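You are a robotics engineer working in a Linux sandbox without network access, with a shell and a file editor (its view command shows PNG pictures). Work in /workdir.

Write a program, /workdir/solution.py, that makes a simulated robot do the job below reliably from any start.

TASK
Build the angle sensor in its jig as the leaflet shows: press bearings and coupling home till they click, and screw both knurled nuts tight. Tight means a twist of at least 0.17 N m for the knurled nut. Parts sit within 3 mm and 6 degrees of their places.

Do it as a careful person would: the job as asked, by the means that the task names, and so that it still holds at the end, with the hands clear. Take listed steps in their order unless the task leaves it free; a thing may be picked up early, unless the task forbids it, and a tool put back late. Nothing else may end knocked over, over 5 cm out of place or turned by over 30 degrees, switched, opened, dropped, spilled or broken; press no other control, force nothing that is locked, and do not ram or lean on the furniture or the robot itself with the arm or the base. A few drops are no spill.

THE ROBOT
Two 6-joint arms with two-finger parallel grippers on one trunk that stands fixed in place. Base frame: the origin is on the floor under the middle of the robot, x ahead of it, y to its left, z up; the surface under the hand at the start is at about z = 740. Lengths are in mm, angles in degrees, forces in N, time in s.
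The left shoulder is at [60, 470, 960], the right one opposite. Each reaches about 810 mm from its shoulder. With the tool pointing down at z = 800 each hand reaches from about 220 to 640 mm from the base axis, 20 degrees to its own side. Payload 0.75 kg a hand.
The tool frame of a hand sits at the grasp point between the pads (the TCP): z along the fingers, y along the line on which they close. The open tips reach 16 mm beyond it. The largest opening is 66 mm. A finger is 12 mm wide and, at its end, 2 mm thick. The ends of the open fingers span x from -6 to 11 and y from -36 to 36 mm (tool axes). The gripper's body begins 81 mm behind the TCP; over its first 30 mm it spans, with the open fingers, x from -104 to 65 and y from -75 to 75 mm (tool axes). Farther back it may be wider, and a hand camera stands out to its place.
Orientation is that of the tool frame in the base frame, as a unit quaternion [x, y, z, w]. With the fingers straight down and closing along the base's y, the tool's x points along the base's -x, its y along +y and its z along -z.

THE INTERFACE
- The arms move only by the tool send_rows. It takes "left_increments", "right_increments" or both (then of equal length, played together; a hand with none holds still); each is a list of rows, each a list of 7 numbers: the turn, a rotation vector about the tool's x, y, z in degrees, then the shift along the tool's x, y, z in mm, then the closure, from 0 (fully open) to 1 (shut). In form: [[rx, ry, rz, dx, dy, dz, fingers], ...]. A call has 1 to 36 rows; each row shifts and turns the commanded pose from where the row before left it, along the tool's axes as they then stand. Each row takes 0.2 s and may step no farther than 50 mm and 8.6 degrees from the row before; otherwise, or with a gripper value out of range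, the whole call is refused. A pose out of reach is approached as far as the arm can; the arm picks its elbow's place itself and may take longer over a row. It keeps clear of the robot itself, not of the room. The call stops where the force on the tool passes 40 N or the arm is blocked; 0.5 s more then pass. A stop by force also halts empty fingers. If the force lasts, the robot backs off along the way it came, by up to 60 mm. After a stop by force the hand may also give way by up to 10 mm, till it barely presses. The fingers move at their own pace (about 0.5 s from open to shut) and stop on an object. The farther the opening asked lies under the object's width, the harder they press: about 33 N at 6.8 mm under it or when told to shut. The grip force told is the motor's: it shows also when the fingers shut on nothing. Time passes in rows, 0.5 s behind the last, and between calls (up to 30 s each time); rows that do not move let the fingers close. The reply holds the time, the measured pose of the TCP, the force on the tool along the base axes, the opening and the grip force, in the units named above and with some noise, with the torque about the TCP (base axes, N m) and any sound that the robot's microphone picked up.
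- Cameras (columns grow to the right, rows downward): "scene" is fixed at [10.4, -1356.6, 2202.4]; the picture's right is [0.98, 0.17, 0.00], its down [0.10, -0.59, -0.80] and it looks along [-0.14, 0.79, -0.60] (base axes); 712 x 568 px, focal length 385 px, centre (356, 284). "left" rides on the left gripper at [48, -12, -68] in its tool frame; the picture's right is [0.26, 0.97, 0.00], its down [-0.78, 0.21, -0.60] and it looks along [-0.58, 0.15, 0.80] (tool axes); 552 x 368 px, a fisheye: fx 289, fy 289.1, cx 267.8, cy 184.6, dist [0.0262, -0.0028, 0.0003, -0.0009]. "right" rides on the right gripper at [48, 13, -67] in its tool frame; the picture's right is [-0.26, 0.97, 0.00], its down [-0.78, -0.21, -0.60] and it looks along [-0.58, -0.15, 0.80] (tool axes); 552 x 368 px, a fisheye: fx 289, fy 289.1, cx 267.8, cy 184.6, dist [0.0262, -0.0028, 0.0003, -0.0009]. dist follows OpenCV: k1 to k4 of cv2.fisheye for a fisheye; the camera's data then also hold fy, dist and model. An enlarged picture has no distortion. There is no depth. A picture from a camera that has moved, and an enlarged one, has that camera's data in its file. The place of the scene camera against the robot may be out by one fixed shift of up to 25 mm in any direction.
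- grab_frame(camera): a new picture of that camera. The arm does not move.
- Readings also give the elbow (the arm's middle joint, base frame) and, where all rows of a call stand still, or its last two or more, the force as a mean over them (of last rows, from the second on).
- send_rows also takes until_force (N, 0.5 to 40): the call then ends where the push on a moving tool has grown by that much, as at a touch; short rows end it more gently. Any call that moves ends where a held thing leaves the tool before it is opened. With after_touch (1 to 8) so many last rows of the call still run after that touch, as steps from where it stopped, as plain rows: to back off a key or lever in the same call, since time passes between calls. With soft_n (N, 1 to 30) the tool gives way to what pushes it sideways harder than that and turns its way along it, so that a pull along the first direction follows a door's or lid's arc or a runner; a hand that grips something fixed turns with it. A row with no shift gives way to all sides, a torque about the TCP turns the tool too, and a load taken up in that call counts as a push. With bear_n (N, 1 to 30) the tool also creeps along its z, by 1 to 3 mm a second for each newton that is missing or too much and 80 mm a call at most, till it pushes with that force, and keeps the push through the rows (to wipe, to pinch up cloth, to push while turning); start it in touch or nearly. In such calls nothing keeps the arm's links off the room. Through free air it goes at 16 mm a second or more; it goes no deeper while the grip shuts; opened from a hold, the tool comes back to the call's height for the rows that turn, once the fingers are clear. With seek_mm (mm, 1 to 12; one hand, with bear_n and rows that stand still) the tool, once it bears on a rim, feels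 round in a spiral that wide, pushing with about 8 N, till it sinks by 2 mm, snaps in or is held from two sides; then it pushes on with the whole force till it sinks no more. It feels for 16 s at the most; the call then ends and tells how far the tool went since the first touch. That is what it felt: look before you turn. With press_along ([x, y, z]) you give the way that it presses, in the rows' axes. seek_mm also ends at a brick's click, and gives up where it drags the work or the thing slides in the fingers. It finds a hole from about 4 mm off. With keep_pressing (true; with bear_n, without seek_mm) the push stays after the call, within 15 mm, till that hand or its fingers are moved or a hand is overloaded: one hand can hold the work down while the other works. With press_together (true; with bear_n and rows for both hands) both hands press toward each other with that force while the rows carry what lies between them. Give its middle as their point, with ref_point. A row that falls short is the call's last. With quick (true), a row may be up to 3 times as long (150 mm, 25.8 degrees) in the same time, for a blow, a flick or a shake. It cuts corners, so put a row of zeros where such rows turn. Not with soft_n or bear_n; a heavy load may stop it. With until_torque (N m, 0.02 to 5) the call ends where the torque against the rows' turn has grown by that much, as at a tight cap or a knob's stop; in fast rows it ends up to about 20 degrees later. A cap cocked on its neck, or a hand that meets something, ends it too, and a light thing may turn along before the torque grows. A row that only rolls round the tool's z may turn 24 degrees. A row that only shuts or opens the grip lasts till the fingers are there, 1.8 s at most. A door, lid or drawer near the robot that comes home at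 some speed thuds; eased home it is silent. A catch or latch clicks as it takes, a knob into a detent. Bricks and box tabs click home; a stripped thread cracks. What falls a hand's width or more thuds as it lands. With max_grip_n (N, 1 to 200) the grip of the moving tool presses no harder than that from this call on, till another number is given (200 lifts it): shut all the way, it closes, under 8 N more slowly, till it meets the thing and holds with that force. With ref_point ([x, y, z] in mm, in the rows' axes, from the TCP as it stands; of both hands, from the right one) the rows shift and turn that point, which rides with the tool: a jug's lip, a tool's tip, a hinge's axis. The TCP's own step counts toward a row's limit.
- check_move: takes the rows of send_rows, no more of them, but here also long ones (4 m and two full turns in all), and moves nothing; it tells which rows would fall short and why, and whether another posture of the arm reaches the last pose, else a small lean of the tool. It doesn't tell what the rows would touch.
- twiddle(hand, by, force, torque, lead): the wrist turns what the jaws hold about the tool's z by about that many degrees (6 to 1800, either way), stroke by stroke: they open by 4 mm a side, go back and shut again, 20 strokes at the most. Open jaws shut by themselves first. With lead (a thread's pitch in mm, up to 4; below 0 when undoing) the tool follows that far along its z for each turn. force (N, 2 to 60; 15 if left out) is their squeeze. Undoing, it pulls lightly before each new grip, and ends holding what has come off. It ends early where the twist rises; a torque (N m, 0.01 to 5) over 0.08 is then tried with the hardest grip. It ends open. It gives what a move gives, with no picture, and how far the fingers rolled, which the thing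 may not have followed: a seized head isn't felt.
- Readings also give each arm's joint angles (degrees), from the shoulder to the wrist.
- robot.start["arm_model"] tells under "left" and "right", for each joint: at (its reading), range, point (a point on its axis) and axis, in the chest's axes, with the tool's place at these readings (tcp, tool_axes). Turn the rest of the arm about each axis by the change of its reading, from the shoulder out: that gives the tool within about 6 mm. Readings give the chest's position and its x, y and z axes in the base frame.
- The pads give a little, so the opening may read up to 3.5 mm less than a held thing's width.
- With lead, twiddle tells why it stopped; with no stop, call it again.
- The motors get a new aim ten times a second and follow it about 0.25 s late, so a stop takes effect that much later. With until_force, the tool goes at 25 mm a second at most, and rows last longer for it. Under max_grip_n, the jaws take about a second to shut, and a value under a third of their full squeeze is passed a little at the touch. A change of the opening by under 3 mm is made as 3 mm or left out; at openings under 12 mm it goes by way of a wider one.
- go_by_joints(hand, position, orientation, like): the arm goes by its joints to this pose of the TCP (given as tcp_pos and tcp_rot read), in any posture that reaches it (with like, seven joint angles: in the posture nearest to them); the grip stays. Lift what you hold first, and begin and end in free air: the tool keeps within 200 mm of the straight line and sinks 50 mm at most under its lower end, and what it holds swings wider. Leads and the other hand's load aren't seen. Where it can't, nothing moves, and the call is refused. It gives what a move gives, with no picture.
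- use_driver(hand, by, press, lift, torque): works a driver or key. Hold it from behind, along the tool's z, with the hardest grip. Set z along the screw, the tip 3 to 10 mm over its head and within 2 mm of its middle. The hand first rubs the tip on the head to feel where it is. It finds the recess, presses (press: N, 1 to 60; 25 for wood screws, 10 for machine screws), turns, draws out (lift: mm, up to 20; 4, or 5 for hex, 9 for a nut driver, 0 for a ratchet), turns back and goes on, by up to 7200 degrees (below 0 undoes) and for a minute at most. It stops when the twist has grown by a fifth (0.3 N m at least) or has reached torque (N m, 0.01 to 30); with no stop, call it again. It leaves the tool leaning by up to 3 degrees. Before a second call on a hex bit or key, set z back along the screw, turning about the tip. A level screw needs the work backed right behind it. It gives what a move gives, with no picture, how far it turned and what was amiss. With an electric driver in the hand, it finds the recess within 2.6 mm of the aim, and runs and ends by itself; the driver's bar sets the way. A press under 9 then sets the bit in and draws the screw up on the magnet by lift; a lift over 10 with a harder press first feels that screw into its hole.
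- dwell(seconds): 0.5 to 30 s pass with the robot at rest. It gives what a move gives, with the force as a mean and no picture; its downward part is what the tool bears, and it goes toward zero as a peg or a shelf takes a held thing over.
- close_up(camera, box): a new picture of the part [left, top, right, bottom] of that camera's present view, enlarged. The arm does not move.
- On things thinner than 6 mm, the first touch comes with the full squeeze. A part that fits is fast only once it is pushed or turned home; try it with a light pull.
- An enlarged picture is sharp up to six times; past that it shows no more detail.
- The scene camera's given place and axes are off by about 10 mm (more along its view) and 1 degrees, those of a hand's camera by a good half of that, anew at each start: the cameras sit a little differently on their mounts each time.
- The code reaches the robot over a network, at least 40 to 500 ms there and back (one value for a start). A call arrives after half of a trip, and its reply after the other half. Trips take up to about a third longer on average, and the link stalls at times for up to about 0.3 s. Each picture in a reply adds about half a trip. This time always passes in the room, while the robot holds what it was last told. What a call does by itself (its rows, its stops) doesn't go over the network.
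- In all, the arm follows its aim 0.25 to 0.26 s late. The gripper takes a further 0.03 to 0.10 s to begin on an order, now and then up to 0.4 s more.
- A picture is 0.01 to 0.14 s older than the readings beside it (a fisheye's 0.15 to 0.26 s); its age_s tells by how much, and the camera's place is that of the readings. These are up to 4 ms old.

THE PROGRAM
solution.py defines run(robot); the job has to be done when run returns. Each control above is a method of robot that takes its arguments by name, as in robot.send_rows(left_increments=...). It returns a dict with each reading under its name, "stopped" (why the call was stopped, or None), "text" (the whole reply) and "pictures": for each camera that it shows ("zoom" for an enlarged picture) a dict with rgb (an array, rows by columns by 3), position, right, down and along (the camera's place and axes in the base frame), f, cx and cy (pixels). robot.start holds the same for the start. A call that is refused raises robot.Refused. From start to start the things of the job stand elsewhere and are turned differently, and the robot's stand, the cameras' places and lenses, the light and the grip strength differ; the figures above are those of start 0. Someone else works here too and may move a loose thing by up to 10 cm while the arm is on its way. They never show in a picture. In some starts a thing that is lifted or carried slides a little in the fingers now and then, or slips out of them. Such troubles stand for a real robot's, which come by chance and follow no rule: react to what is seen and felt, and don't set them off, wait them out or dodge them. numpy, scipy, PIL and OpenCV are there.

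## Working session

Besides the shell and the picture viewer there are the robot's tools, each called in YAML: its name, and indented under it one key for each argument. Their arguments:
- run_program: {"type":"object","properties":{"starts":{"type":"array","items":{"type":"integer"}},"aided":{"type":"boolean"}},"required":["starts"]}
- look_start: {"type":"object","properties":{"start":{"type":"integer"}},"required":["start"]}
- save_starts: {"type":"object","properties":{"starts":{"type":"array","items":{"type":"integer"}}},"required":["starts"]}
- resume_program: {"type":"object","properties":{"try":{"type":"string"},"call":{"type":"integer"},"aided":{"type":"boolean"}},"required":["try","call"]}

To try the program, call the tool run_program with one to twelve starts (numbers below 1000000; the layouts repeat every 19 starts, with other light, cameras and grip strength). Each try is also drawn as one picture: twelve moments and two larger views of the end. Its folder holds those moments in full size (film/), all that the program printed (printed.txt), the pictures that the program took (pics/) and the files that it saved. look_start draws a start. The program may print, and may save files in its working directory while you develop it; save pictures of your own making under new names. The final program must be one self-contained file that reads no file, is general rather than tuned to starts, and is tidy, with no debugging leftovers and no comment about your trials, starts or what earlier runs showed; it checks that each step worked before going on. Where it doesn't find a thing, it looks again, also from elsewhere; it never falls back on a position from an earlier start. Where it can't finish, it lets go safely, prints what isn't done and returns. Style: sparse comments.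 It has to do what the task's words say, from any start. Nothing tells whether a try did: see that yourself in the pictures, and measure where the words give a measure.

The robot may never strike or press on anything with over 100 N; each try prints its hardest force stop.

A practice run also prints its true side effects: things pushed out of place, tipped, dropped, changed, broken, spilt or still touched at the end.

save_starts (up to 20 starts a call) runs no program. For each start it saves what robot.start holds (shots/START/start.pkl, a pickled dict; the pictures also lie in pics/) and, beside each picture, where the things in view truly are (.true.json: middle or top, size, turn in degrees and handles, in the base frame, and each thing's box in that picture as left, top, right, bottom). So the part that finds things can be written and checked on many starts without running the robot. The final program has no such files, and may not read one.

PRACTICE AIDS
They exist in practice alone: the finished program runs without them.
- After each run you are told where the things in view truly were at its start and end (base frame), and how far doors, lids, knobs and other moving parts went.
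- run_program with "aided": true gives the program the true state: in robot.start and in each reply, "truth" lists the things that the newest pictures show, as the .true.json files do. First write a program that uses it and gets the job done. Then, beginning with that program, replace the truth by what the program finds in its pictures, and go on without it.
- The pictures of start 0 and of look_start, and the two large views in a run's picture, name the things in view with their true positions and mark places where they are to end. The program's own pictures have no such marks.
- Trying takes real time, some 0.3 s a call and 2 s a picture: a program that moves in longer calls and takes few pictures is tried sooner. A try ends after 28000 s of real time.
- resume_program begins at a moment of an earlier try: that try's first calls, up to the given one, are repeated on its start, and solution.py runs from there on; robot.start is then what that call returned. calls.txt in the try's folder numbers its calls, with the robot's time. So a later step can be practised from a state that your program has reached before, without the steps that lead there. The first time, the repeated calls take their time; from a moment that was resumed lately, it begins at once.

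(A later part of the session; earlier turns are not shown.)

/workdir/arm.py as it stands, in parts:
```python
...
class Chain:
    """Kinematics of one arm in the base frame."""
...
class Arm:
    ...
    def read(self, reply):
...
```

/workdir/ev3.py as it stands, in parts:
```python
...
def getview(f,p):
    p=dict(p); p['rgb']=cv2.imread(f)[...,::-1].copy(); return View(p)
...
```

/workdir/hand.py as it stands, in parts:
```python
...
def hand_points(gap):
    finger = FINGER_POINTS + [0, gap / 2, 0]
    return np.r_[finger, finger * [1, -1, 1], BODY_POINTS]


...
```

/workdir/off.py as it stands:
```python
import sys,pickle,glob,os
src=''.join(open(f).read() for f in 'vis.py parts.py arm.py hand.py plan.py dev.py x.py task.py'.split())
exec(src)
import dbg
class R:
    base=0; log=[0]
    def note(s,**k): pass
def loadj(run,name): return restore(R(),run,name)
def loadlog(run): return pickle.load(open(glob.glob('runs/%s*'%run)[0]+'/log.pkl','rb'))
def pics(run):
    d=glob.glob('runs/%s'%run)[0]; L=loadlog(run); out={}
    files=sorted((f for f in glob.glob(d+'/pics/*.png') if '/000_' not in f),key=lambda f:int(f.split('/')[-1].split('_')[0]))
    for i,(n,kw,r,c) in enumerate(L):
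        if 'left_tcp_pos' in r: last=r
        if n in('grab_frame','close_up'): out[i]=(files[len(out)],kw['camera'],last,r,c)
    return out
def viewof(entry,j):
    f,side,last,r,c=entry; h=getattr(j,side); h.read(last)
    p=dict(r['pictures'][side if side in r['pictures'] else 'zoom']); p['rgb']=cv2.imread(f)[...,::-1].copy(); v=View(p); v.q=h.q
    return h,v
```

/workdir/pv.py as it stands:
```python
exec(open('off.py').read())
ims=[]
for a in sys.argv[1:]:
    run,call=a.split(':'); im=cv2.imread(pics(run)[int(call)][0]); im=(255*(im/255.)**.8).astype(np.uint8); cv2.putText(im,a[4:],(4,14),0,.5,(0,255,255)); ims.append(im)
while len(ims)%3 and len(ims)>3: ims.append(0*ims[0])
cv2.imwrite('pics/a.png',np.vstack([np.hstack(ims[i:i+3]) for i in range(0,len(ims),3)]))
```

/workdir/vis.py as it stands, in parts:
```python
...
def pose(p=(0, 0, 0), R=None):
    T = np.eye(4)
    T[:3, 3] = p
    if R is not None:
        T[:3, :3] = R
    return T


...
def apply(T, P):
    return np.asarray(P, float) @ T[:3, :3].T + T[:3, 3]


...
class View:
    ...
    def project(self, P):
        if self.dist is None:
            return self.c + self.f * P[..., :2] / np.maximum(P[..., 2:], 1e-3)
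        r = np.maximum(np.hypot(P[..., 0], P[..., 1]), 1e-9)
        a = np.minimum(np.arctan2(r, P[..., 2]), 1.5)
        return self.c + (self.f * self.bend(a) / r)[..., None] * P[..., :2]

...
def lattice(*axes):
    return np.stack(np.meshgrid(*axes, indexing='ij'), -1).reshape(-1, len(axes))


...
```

View /workdir/pics/a.png

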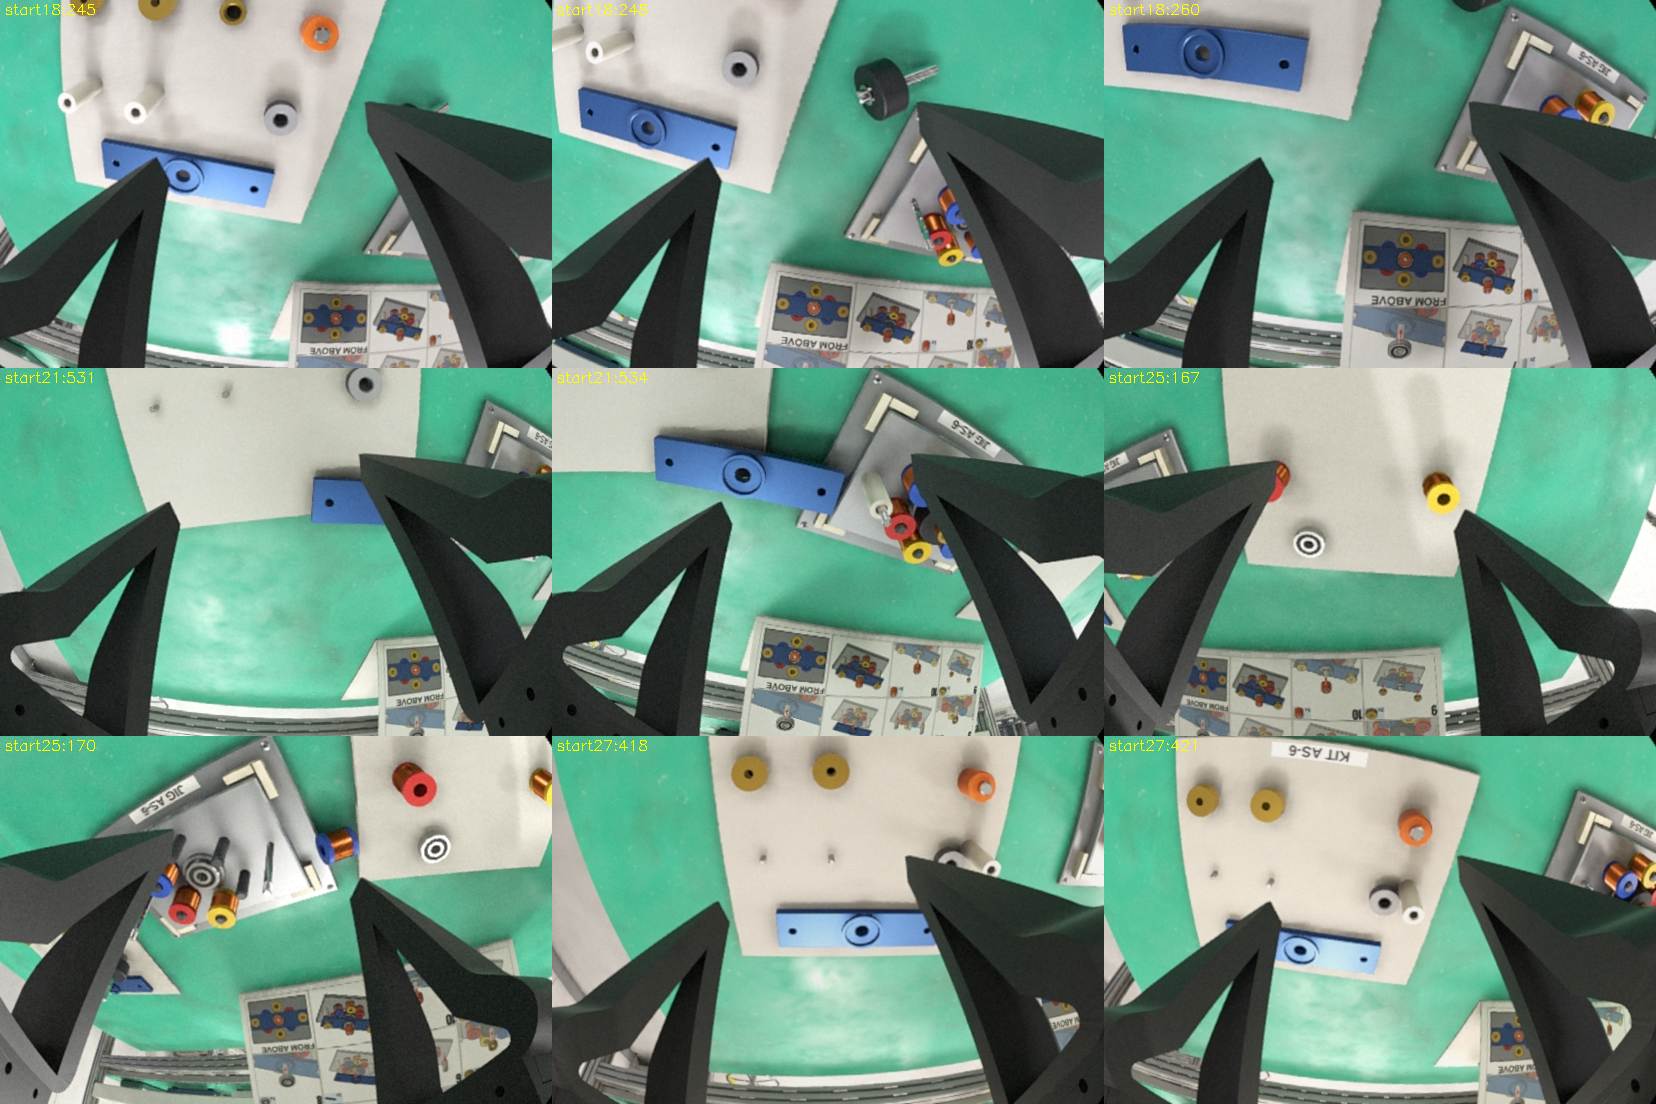

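```bash
cd /workdir && python3 pv.py 043_start24:67 043_start24:85 043_start24:118 043_start24:82 043_start24:76 043_start24:70; python3 - <<'E'
exec(open('/workdir/off.py').read())
for run in ('043_start19','043_start20'):
    L=loadlog(run); n=0
    for i,(name,kw,r,c) in enumerate(L):
        if 'out of reach' in r.get('text','') or 'short' in r.get('text',''):
            n+=1
            if n<3: print(run,i,name,[l[:420] for l in r['text'].split('\n') if 'reach' in l or 'short' in l], r['right_tcp_pos'], r['right_joint angles'], L[i-1][2].get('right_joint angles'))
E
grep -B8 -m1 'fell short' runs/043_start19/out.txt | cut -c1-160;  grep -A14 -m1 'SABOTAGE nut' runs/043_start20/out.txt | grep -v 'see share' | cut -c1-160; grep 'turn over\|plan nut\|seat merit\|TROUBLE\|found nut' runs/043_start20/out.txt | tail -32 | head -22 | cut -c1-170
```

```text
043_start19 841 send_rows ["right hand out of reach, approached as far as the arm can: row 2 (row 2: the arm would meet the robot's body; short by 7.0 mm and 0.0 degrees)"] [268.8, -185.4, 802.1] [76.6, 34.8, 0.0, 109.4, -46.2, 72.0, 146.5] None
043_start19 849 send_rows ["right hand out of reach, approached as far as the arm can: row 2 (row 2: the arm would meet the robot's body; short by 10.0 mm and 0.0 degrees)"] [268.6, -184.8, 801.4] [76.4, 35.2, 0.0, 108.5, -45.3, 72.6, 145.9] None
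043_start20 583 send_rows ["right hand out of reach, approached as far as the arm can: row 29 (row 29: the arm would meet the robot's body; short by 13.0 mm and 0.0 degrees)"] [339.5, -264.4, 837.3] [60.0, 14.0, 0.0, 137.6, -79.6, 45.3, -66.4] None
043_start20 588 send_rows ["right hand out of reach, approached as far as the arm can: row 8 (row 8: the arm would meet the robot's body; short by 13.0 mm and 0.0 degrees)"] [340.3, -265.2, 836.8] [59.7, 13.9, 0.0, 137.7, -80.2, 44.9, -66.1] [60.9, -0.6, 0.0, 136.0, -62.1, 52.0, -91.1]
  see share 0.00 [0. 0. 0. 0. 0. 0.] [3.  3.  1.5 4.  4.  5. ]
  see share 0.00 [0. 0. 0. 0. 0. 0.] [3.  3.  1.5 4.  4.  5. ]
found coupling 0.7331744352978503 (array([ 274.87, -187.  ,  762.5 ]), array([ 0.01,  0.01, -1.  ])) 837
plan coupling -7.69 [ 274.87 -187.    762.5 ] [-0.63 -0.18  0.76]
turn over 1 [[-0.49  0.42 -0.76]
 [ 0.59 -0.48 -0.64]]
  sight kit tray share 0.74 odd 0.9 [-0.03  0.26 -0.86  0.14  0.06  0.  ] [0.42 0.46 0.22 0.09 0.08 0.1 ]
  see share 0.62 [-0.81  1.82  4.06  0.45  0.08  0.01] [0.51 0.61 0.57 1.18 1.04 5.  ]
Once more, since the arm fell short
SABOTAGE nut 15 [ 527.61 -123.56  885.  ]
Once more, since sabotage
TROUBLE [('nut', 'missing')] 909.8 [532.82 -69.83 889.6 ] 0.0 []
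CHECKPOINT t529 call 529
  sight kit tray share 0.69 odd 1.0 [-0.32  0.35  0.25  0.09 -0.02  0.04] [0.12 0.14 0.2  0.08 0.08 0.07]
  sight plate share 0.10 odd 0.0 [-0.01  0.05  0.05  0.01  0.   -0.01] [0.77 0.62 0.53 0.1  0.1  0.38]
  seat merit 6.83
TROUBLE [('nut', 'missing')] 909.8 [532.82 -69.83 889.6 ] 0.0 []
found nut 0 False 532
found nut 0 False 535
found nut 0 False 538
found nut 0 False 541
found nut 0.5743646857588305 (array([ 328.82, -174.96,  738.85]), array([0.01, 0.02, 1.  ])) 544
plan nut 10.17 [ 328.82 -174.96  738.85] [ 0.64 -0.31 -0.71]
  seat merit -1.38
TROUBLE [('nut', 'loose')] 989.1 [ 339.77 -280.94  790.17] 39.8 [('knurled nut', [452.0, -339.0, 753.0], 0, -88.0), ('knurled nut', [348.0, -277.0, 747.0], 180, 79.0)]
plan nut 9.91 [ 338.87 -277.09  739.17] [ 0.4  -0.58 -0.71]
TROUBLE [('nut', 'missing')] 1005.4 [ 332.96 -272.01  806.79] 39.8 [('knurled nut', [452.0, -339.0, 753.0], 0, -88.0), ('knurled nut', [348.0, -277.0, 747.0], 180, 79.0)]
found nut 0.6721747016177337 (array([ 336.97, -274.8 ,  737.73]), array([0.  , 0.02, 1.  ])) 571
plan nut 9.98 [ 336.97 -274.8   737.73] [-0.36  0.6  -0.72]
  seat merit -4.15
TROUBLE [('nut', 'held')] 1048.7 [ 324.21 -285.11  905.9 ] 23.6 [('knurled nut', [452.0, -339.0, 753.0], 0, -88.0), ('knurled nut', [346.0, -291.0, 898.0], 96, 109.0)]
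  seat merit -4.15
TROUBLE [('nut', 'held')] 1058.1 [ 325.43 -288.21  904.42] 23.6 [('knurled nut', [452.0, -339.0, 753.0], 0, -88.0), ('knurled nut', [347.0, -294.0, 897.0], 96, 108.0)]
  seat merit -4.15
TROUBLE [('nut', 'held')] 1067.5 [ 324.2  -288.26  903.21] 23.6 [('knurled nut', [452.0, -339.0, 753.0], 0, -88.0), ('knurled nut', [346.0, -294.0, 895.0], 95, 108.0)]
  seat merit -4.15
TROUBLE [('nut', 'held')] 1076.7 [ 324.79 -288.93  903.59] 23.6 [('knurled nut', [452.0, -339.0, 753.0], 0, -88.0), ('knurled nut', [346.0, -295.0, 896.0], 95, 108.0)]
```

View /workdir/pics/a.png

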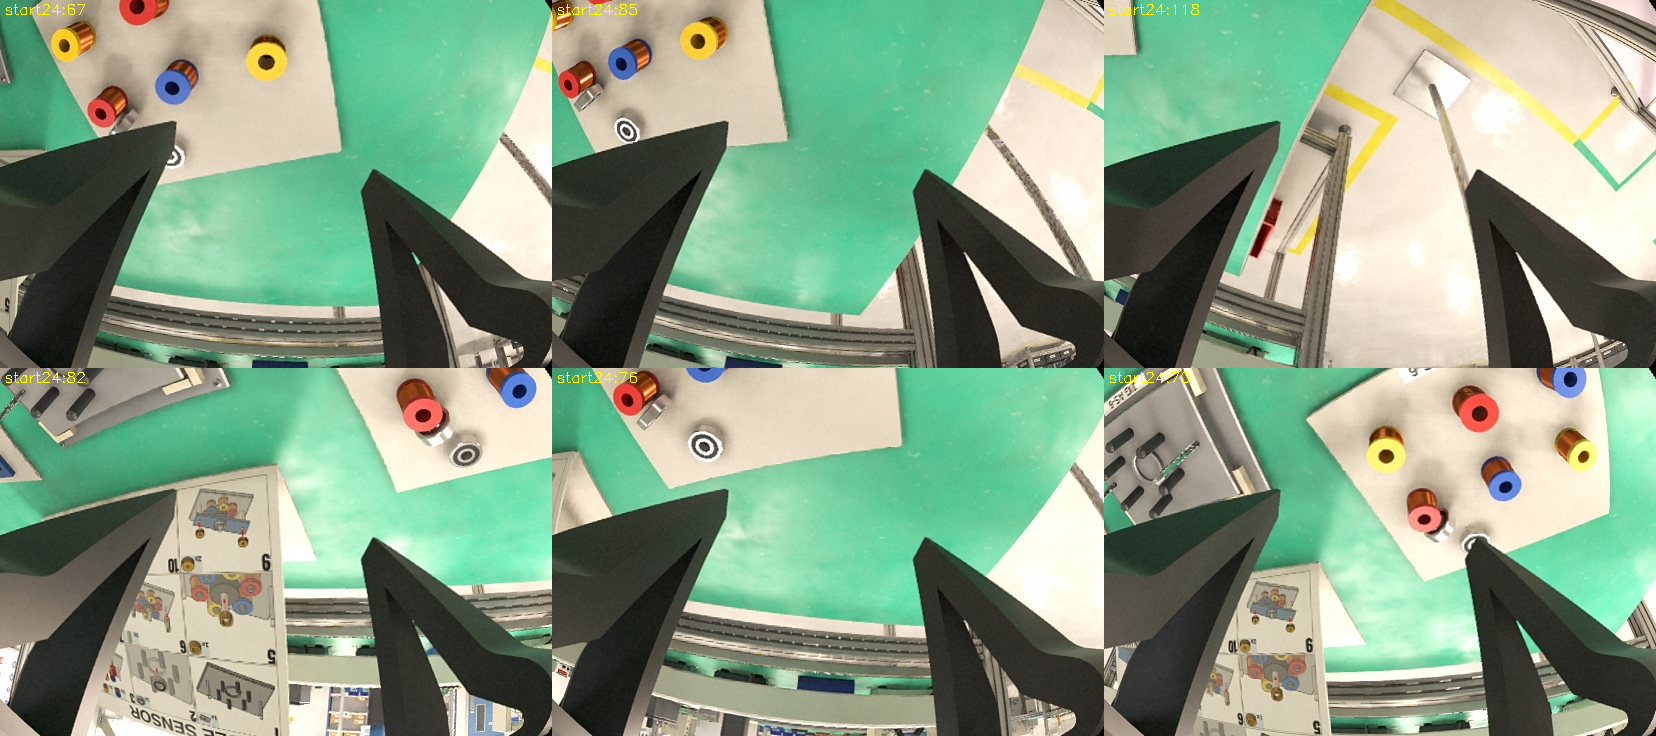

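```bash
cd /workdir && python3 - <<'E'
exec(open('/workdir/off.py').read())
for run in ('043_start19','043_start20','038_start9'):
    L=loadlog(run); n=0; ch=Chain(L[0][2],'right')
    for i,(name,kw,r,c) in enumerate(L):
        if 'out of reach' in r.get('text',''):
            n+=1
            if n<3:
                T=rtcp=pose(r['right_tcp_pos'],Rot.from_quat(r['right_tcp_rot']).as_matrix()); q=np.radians(r['right_joint angles'])[Chain.USED]
                P=apply(T,hand_points(30)); print(run,i,'wrist',apply(T,(0,0,-200)),'elbow',r['right_elbow'],'min x hand',P[P[:,0].argmin()],'axes',T[:3,:3].T.round(2).tolist())
m=[]
for run in glob.glob('runs/038_*')+glob.glob('runs/043_*'):
    L=loadlog(run[5:]); w=[]
    for name,kw,r,c in L:
        for s in ('left','right'):
            if s+'_increments' in kw and 'out of reach' not in r['text']:
                T=pose(r[s+'_tcp_pos'],Rot.from_quat(r[s+'_tcp_rot']).as_matrix()); w.append(apply(T,(0,0,-200)))
    w=np.array(w); print(run,w[w[:,0].argmin()],end='; ')
E
```

```text
043_start19 841 wrist [151.6  -84.91 929.24] elbow [111.0, -256.1, 1172.1] min x hand [ 152.8  -184.84  852.03] axes [[-0.49, 0.41, -0.77], [0.65, 0.76, -0.0], [0.59, -0.5, -0.64]]
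043_start19 849 wrist [153.85 -82.15 929.05] elbow [112.0, -254.0, 1171.1] min x hand [ 153.05 -182.45  852.32] axes [[-0.49, 0.41, -0.77], [0.66, 0.75, -0.01], [0.57, -0.51, -0.64]]
043_start20 583 wrist [ 196.23 -233.2   973.31] elbow [124.9, -356.8, 1236.8] min x hand [ 168.41 -251.89  852.72] axes [[0.69, 0.31, 0.66], [0.11, -0.94, 0.33], [0.72, -0.16, -0.68]]
043_start20 588 wrist [ 197.15 -234.72  973.11] elbow [125.9, -357.9, 1237.0] min x hand [ 169.21 -252.97  852.48] axes [[0.69, 0.31, 0.66], [0.11, -0.94, 0.32], [0.72, -0.15, -0.68]]
038_start9 8 wrist [ 363.39  -71.82 1082.42] elbow [190.9, -298.0, 1177.0] min x hand [349.41 -53.69 963.05] axes [[-0.79, -0.35, -0.5], [-0.39, 0.92, -0.03], [0.47, 0.17, -0.87]]
runs/038_start14 [ 347.83  305.51 1151.3 ]; runs/038_start15 [ 338.84  374.68 1080.29]; runs/038_start6 [ 348.32 -302.94 1153.1 ]; runs/038_start7 [ 350.43 -299.51 1153.23]; runs/038_start12 [288.26 179.05 949.29]; runs/038_start9 [ 344.44 -296.04 1148.76]; runs/038_start13 [ 320.06 -141.23  969.65]; runs/038_start8 [ 341.07 -219.08 1082.11]; runs/038_start11 [ 346.83 -304.61 1154.32]; runs/038_start17 [ 347.49  305.94 1154.24]; runs/038_start16 [ 319.53 -152.36  967.49]; runs/038_start10 [ 269.87  325.23 1081.47]; runs/043_start28 [ 348.34  302.58 1153.39]; runs/043_start24 [ 350.76 -298.88 1156.42]; runs/043_start19 [150.43 -84.82 940.59]; runs/043_start25 [ 330.02  280.69 1094.1 ]; runs/043_start21 [ 200.95  -26.32 1093.34]; runs/043_start18 [ 176.28  -15.83 1093.88]; runs/043_start23 [ 346.19 -299.34 1154.63]; runs/043_start26 [ 308.79 -209.54  954.42]; runs/043_start29 [ 315.07 -192.2   909.57]; runs/043_start20 [ 191.96 -106.92  914.76]; runs/043_start27 [ 296.08 -102.22  882.69]; runs/043_start22 [ 302.92 -133.    961.76]; 
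```

```bash
cd /workdir && python3 - <<'E'
exec(open('ev3.py').read().split("if __name__")[0])
# top-down rectification of the jig at several heights, from survey pictures
ims=[]
for run,k in (('043_start24',0),('043_start25',1)):
    P=pics(run); c=[(i,e) for i,e in P.items() if any(d[0][0][0]=='plate' for d in e[4].get('draw',[]))]
    i,e=c[k*3]; v=getview(e[0],e[3]['pictures'][e[1]]); T=[d for d in e[4]['draw'] if d[0][0][0]=='plate'][0][0][0][1]
    for z in (-12,-4):
        g=lattice(np.arange(-110,110,.3),np.arange(-110,110,.3),[z]); n=int(len(g)**.5)
        im=cv2.remap(v.rgb,v.project(apply(T,g)).reshape(n,n,2).astype(np.float32),None,cv2.INTER_CUBIC)
        for a in range(-100,101,10):
            p=int((a+110)/.3); im[p,::6]=(255,0,0) if a%50==0 else (255,255,0); im[::6,p]=(255,0,0) if a%50==0 else (255,255,0)
        ims.append(im)
cv2.imwrite('pics/a.png',np.vstack([np.hstack(ims[:2]),np.hstack(ims[2:])])[...,::-1])
E
```

```text
(no output)
```

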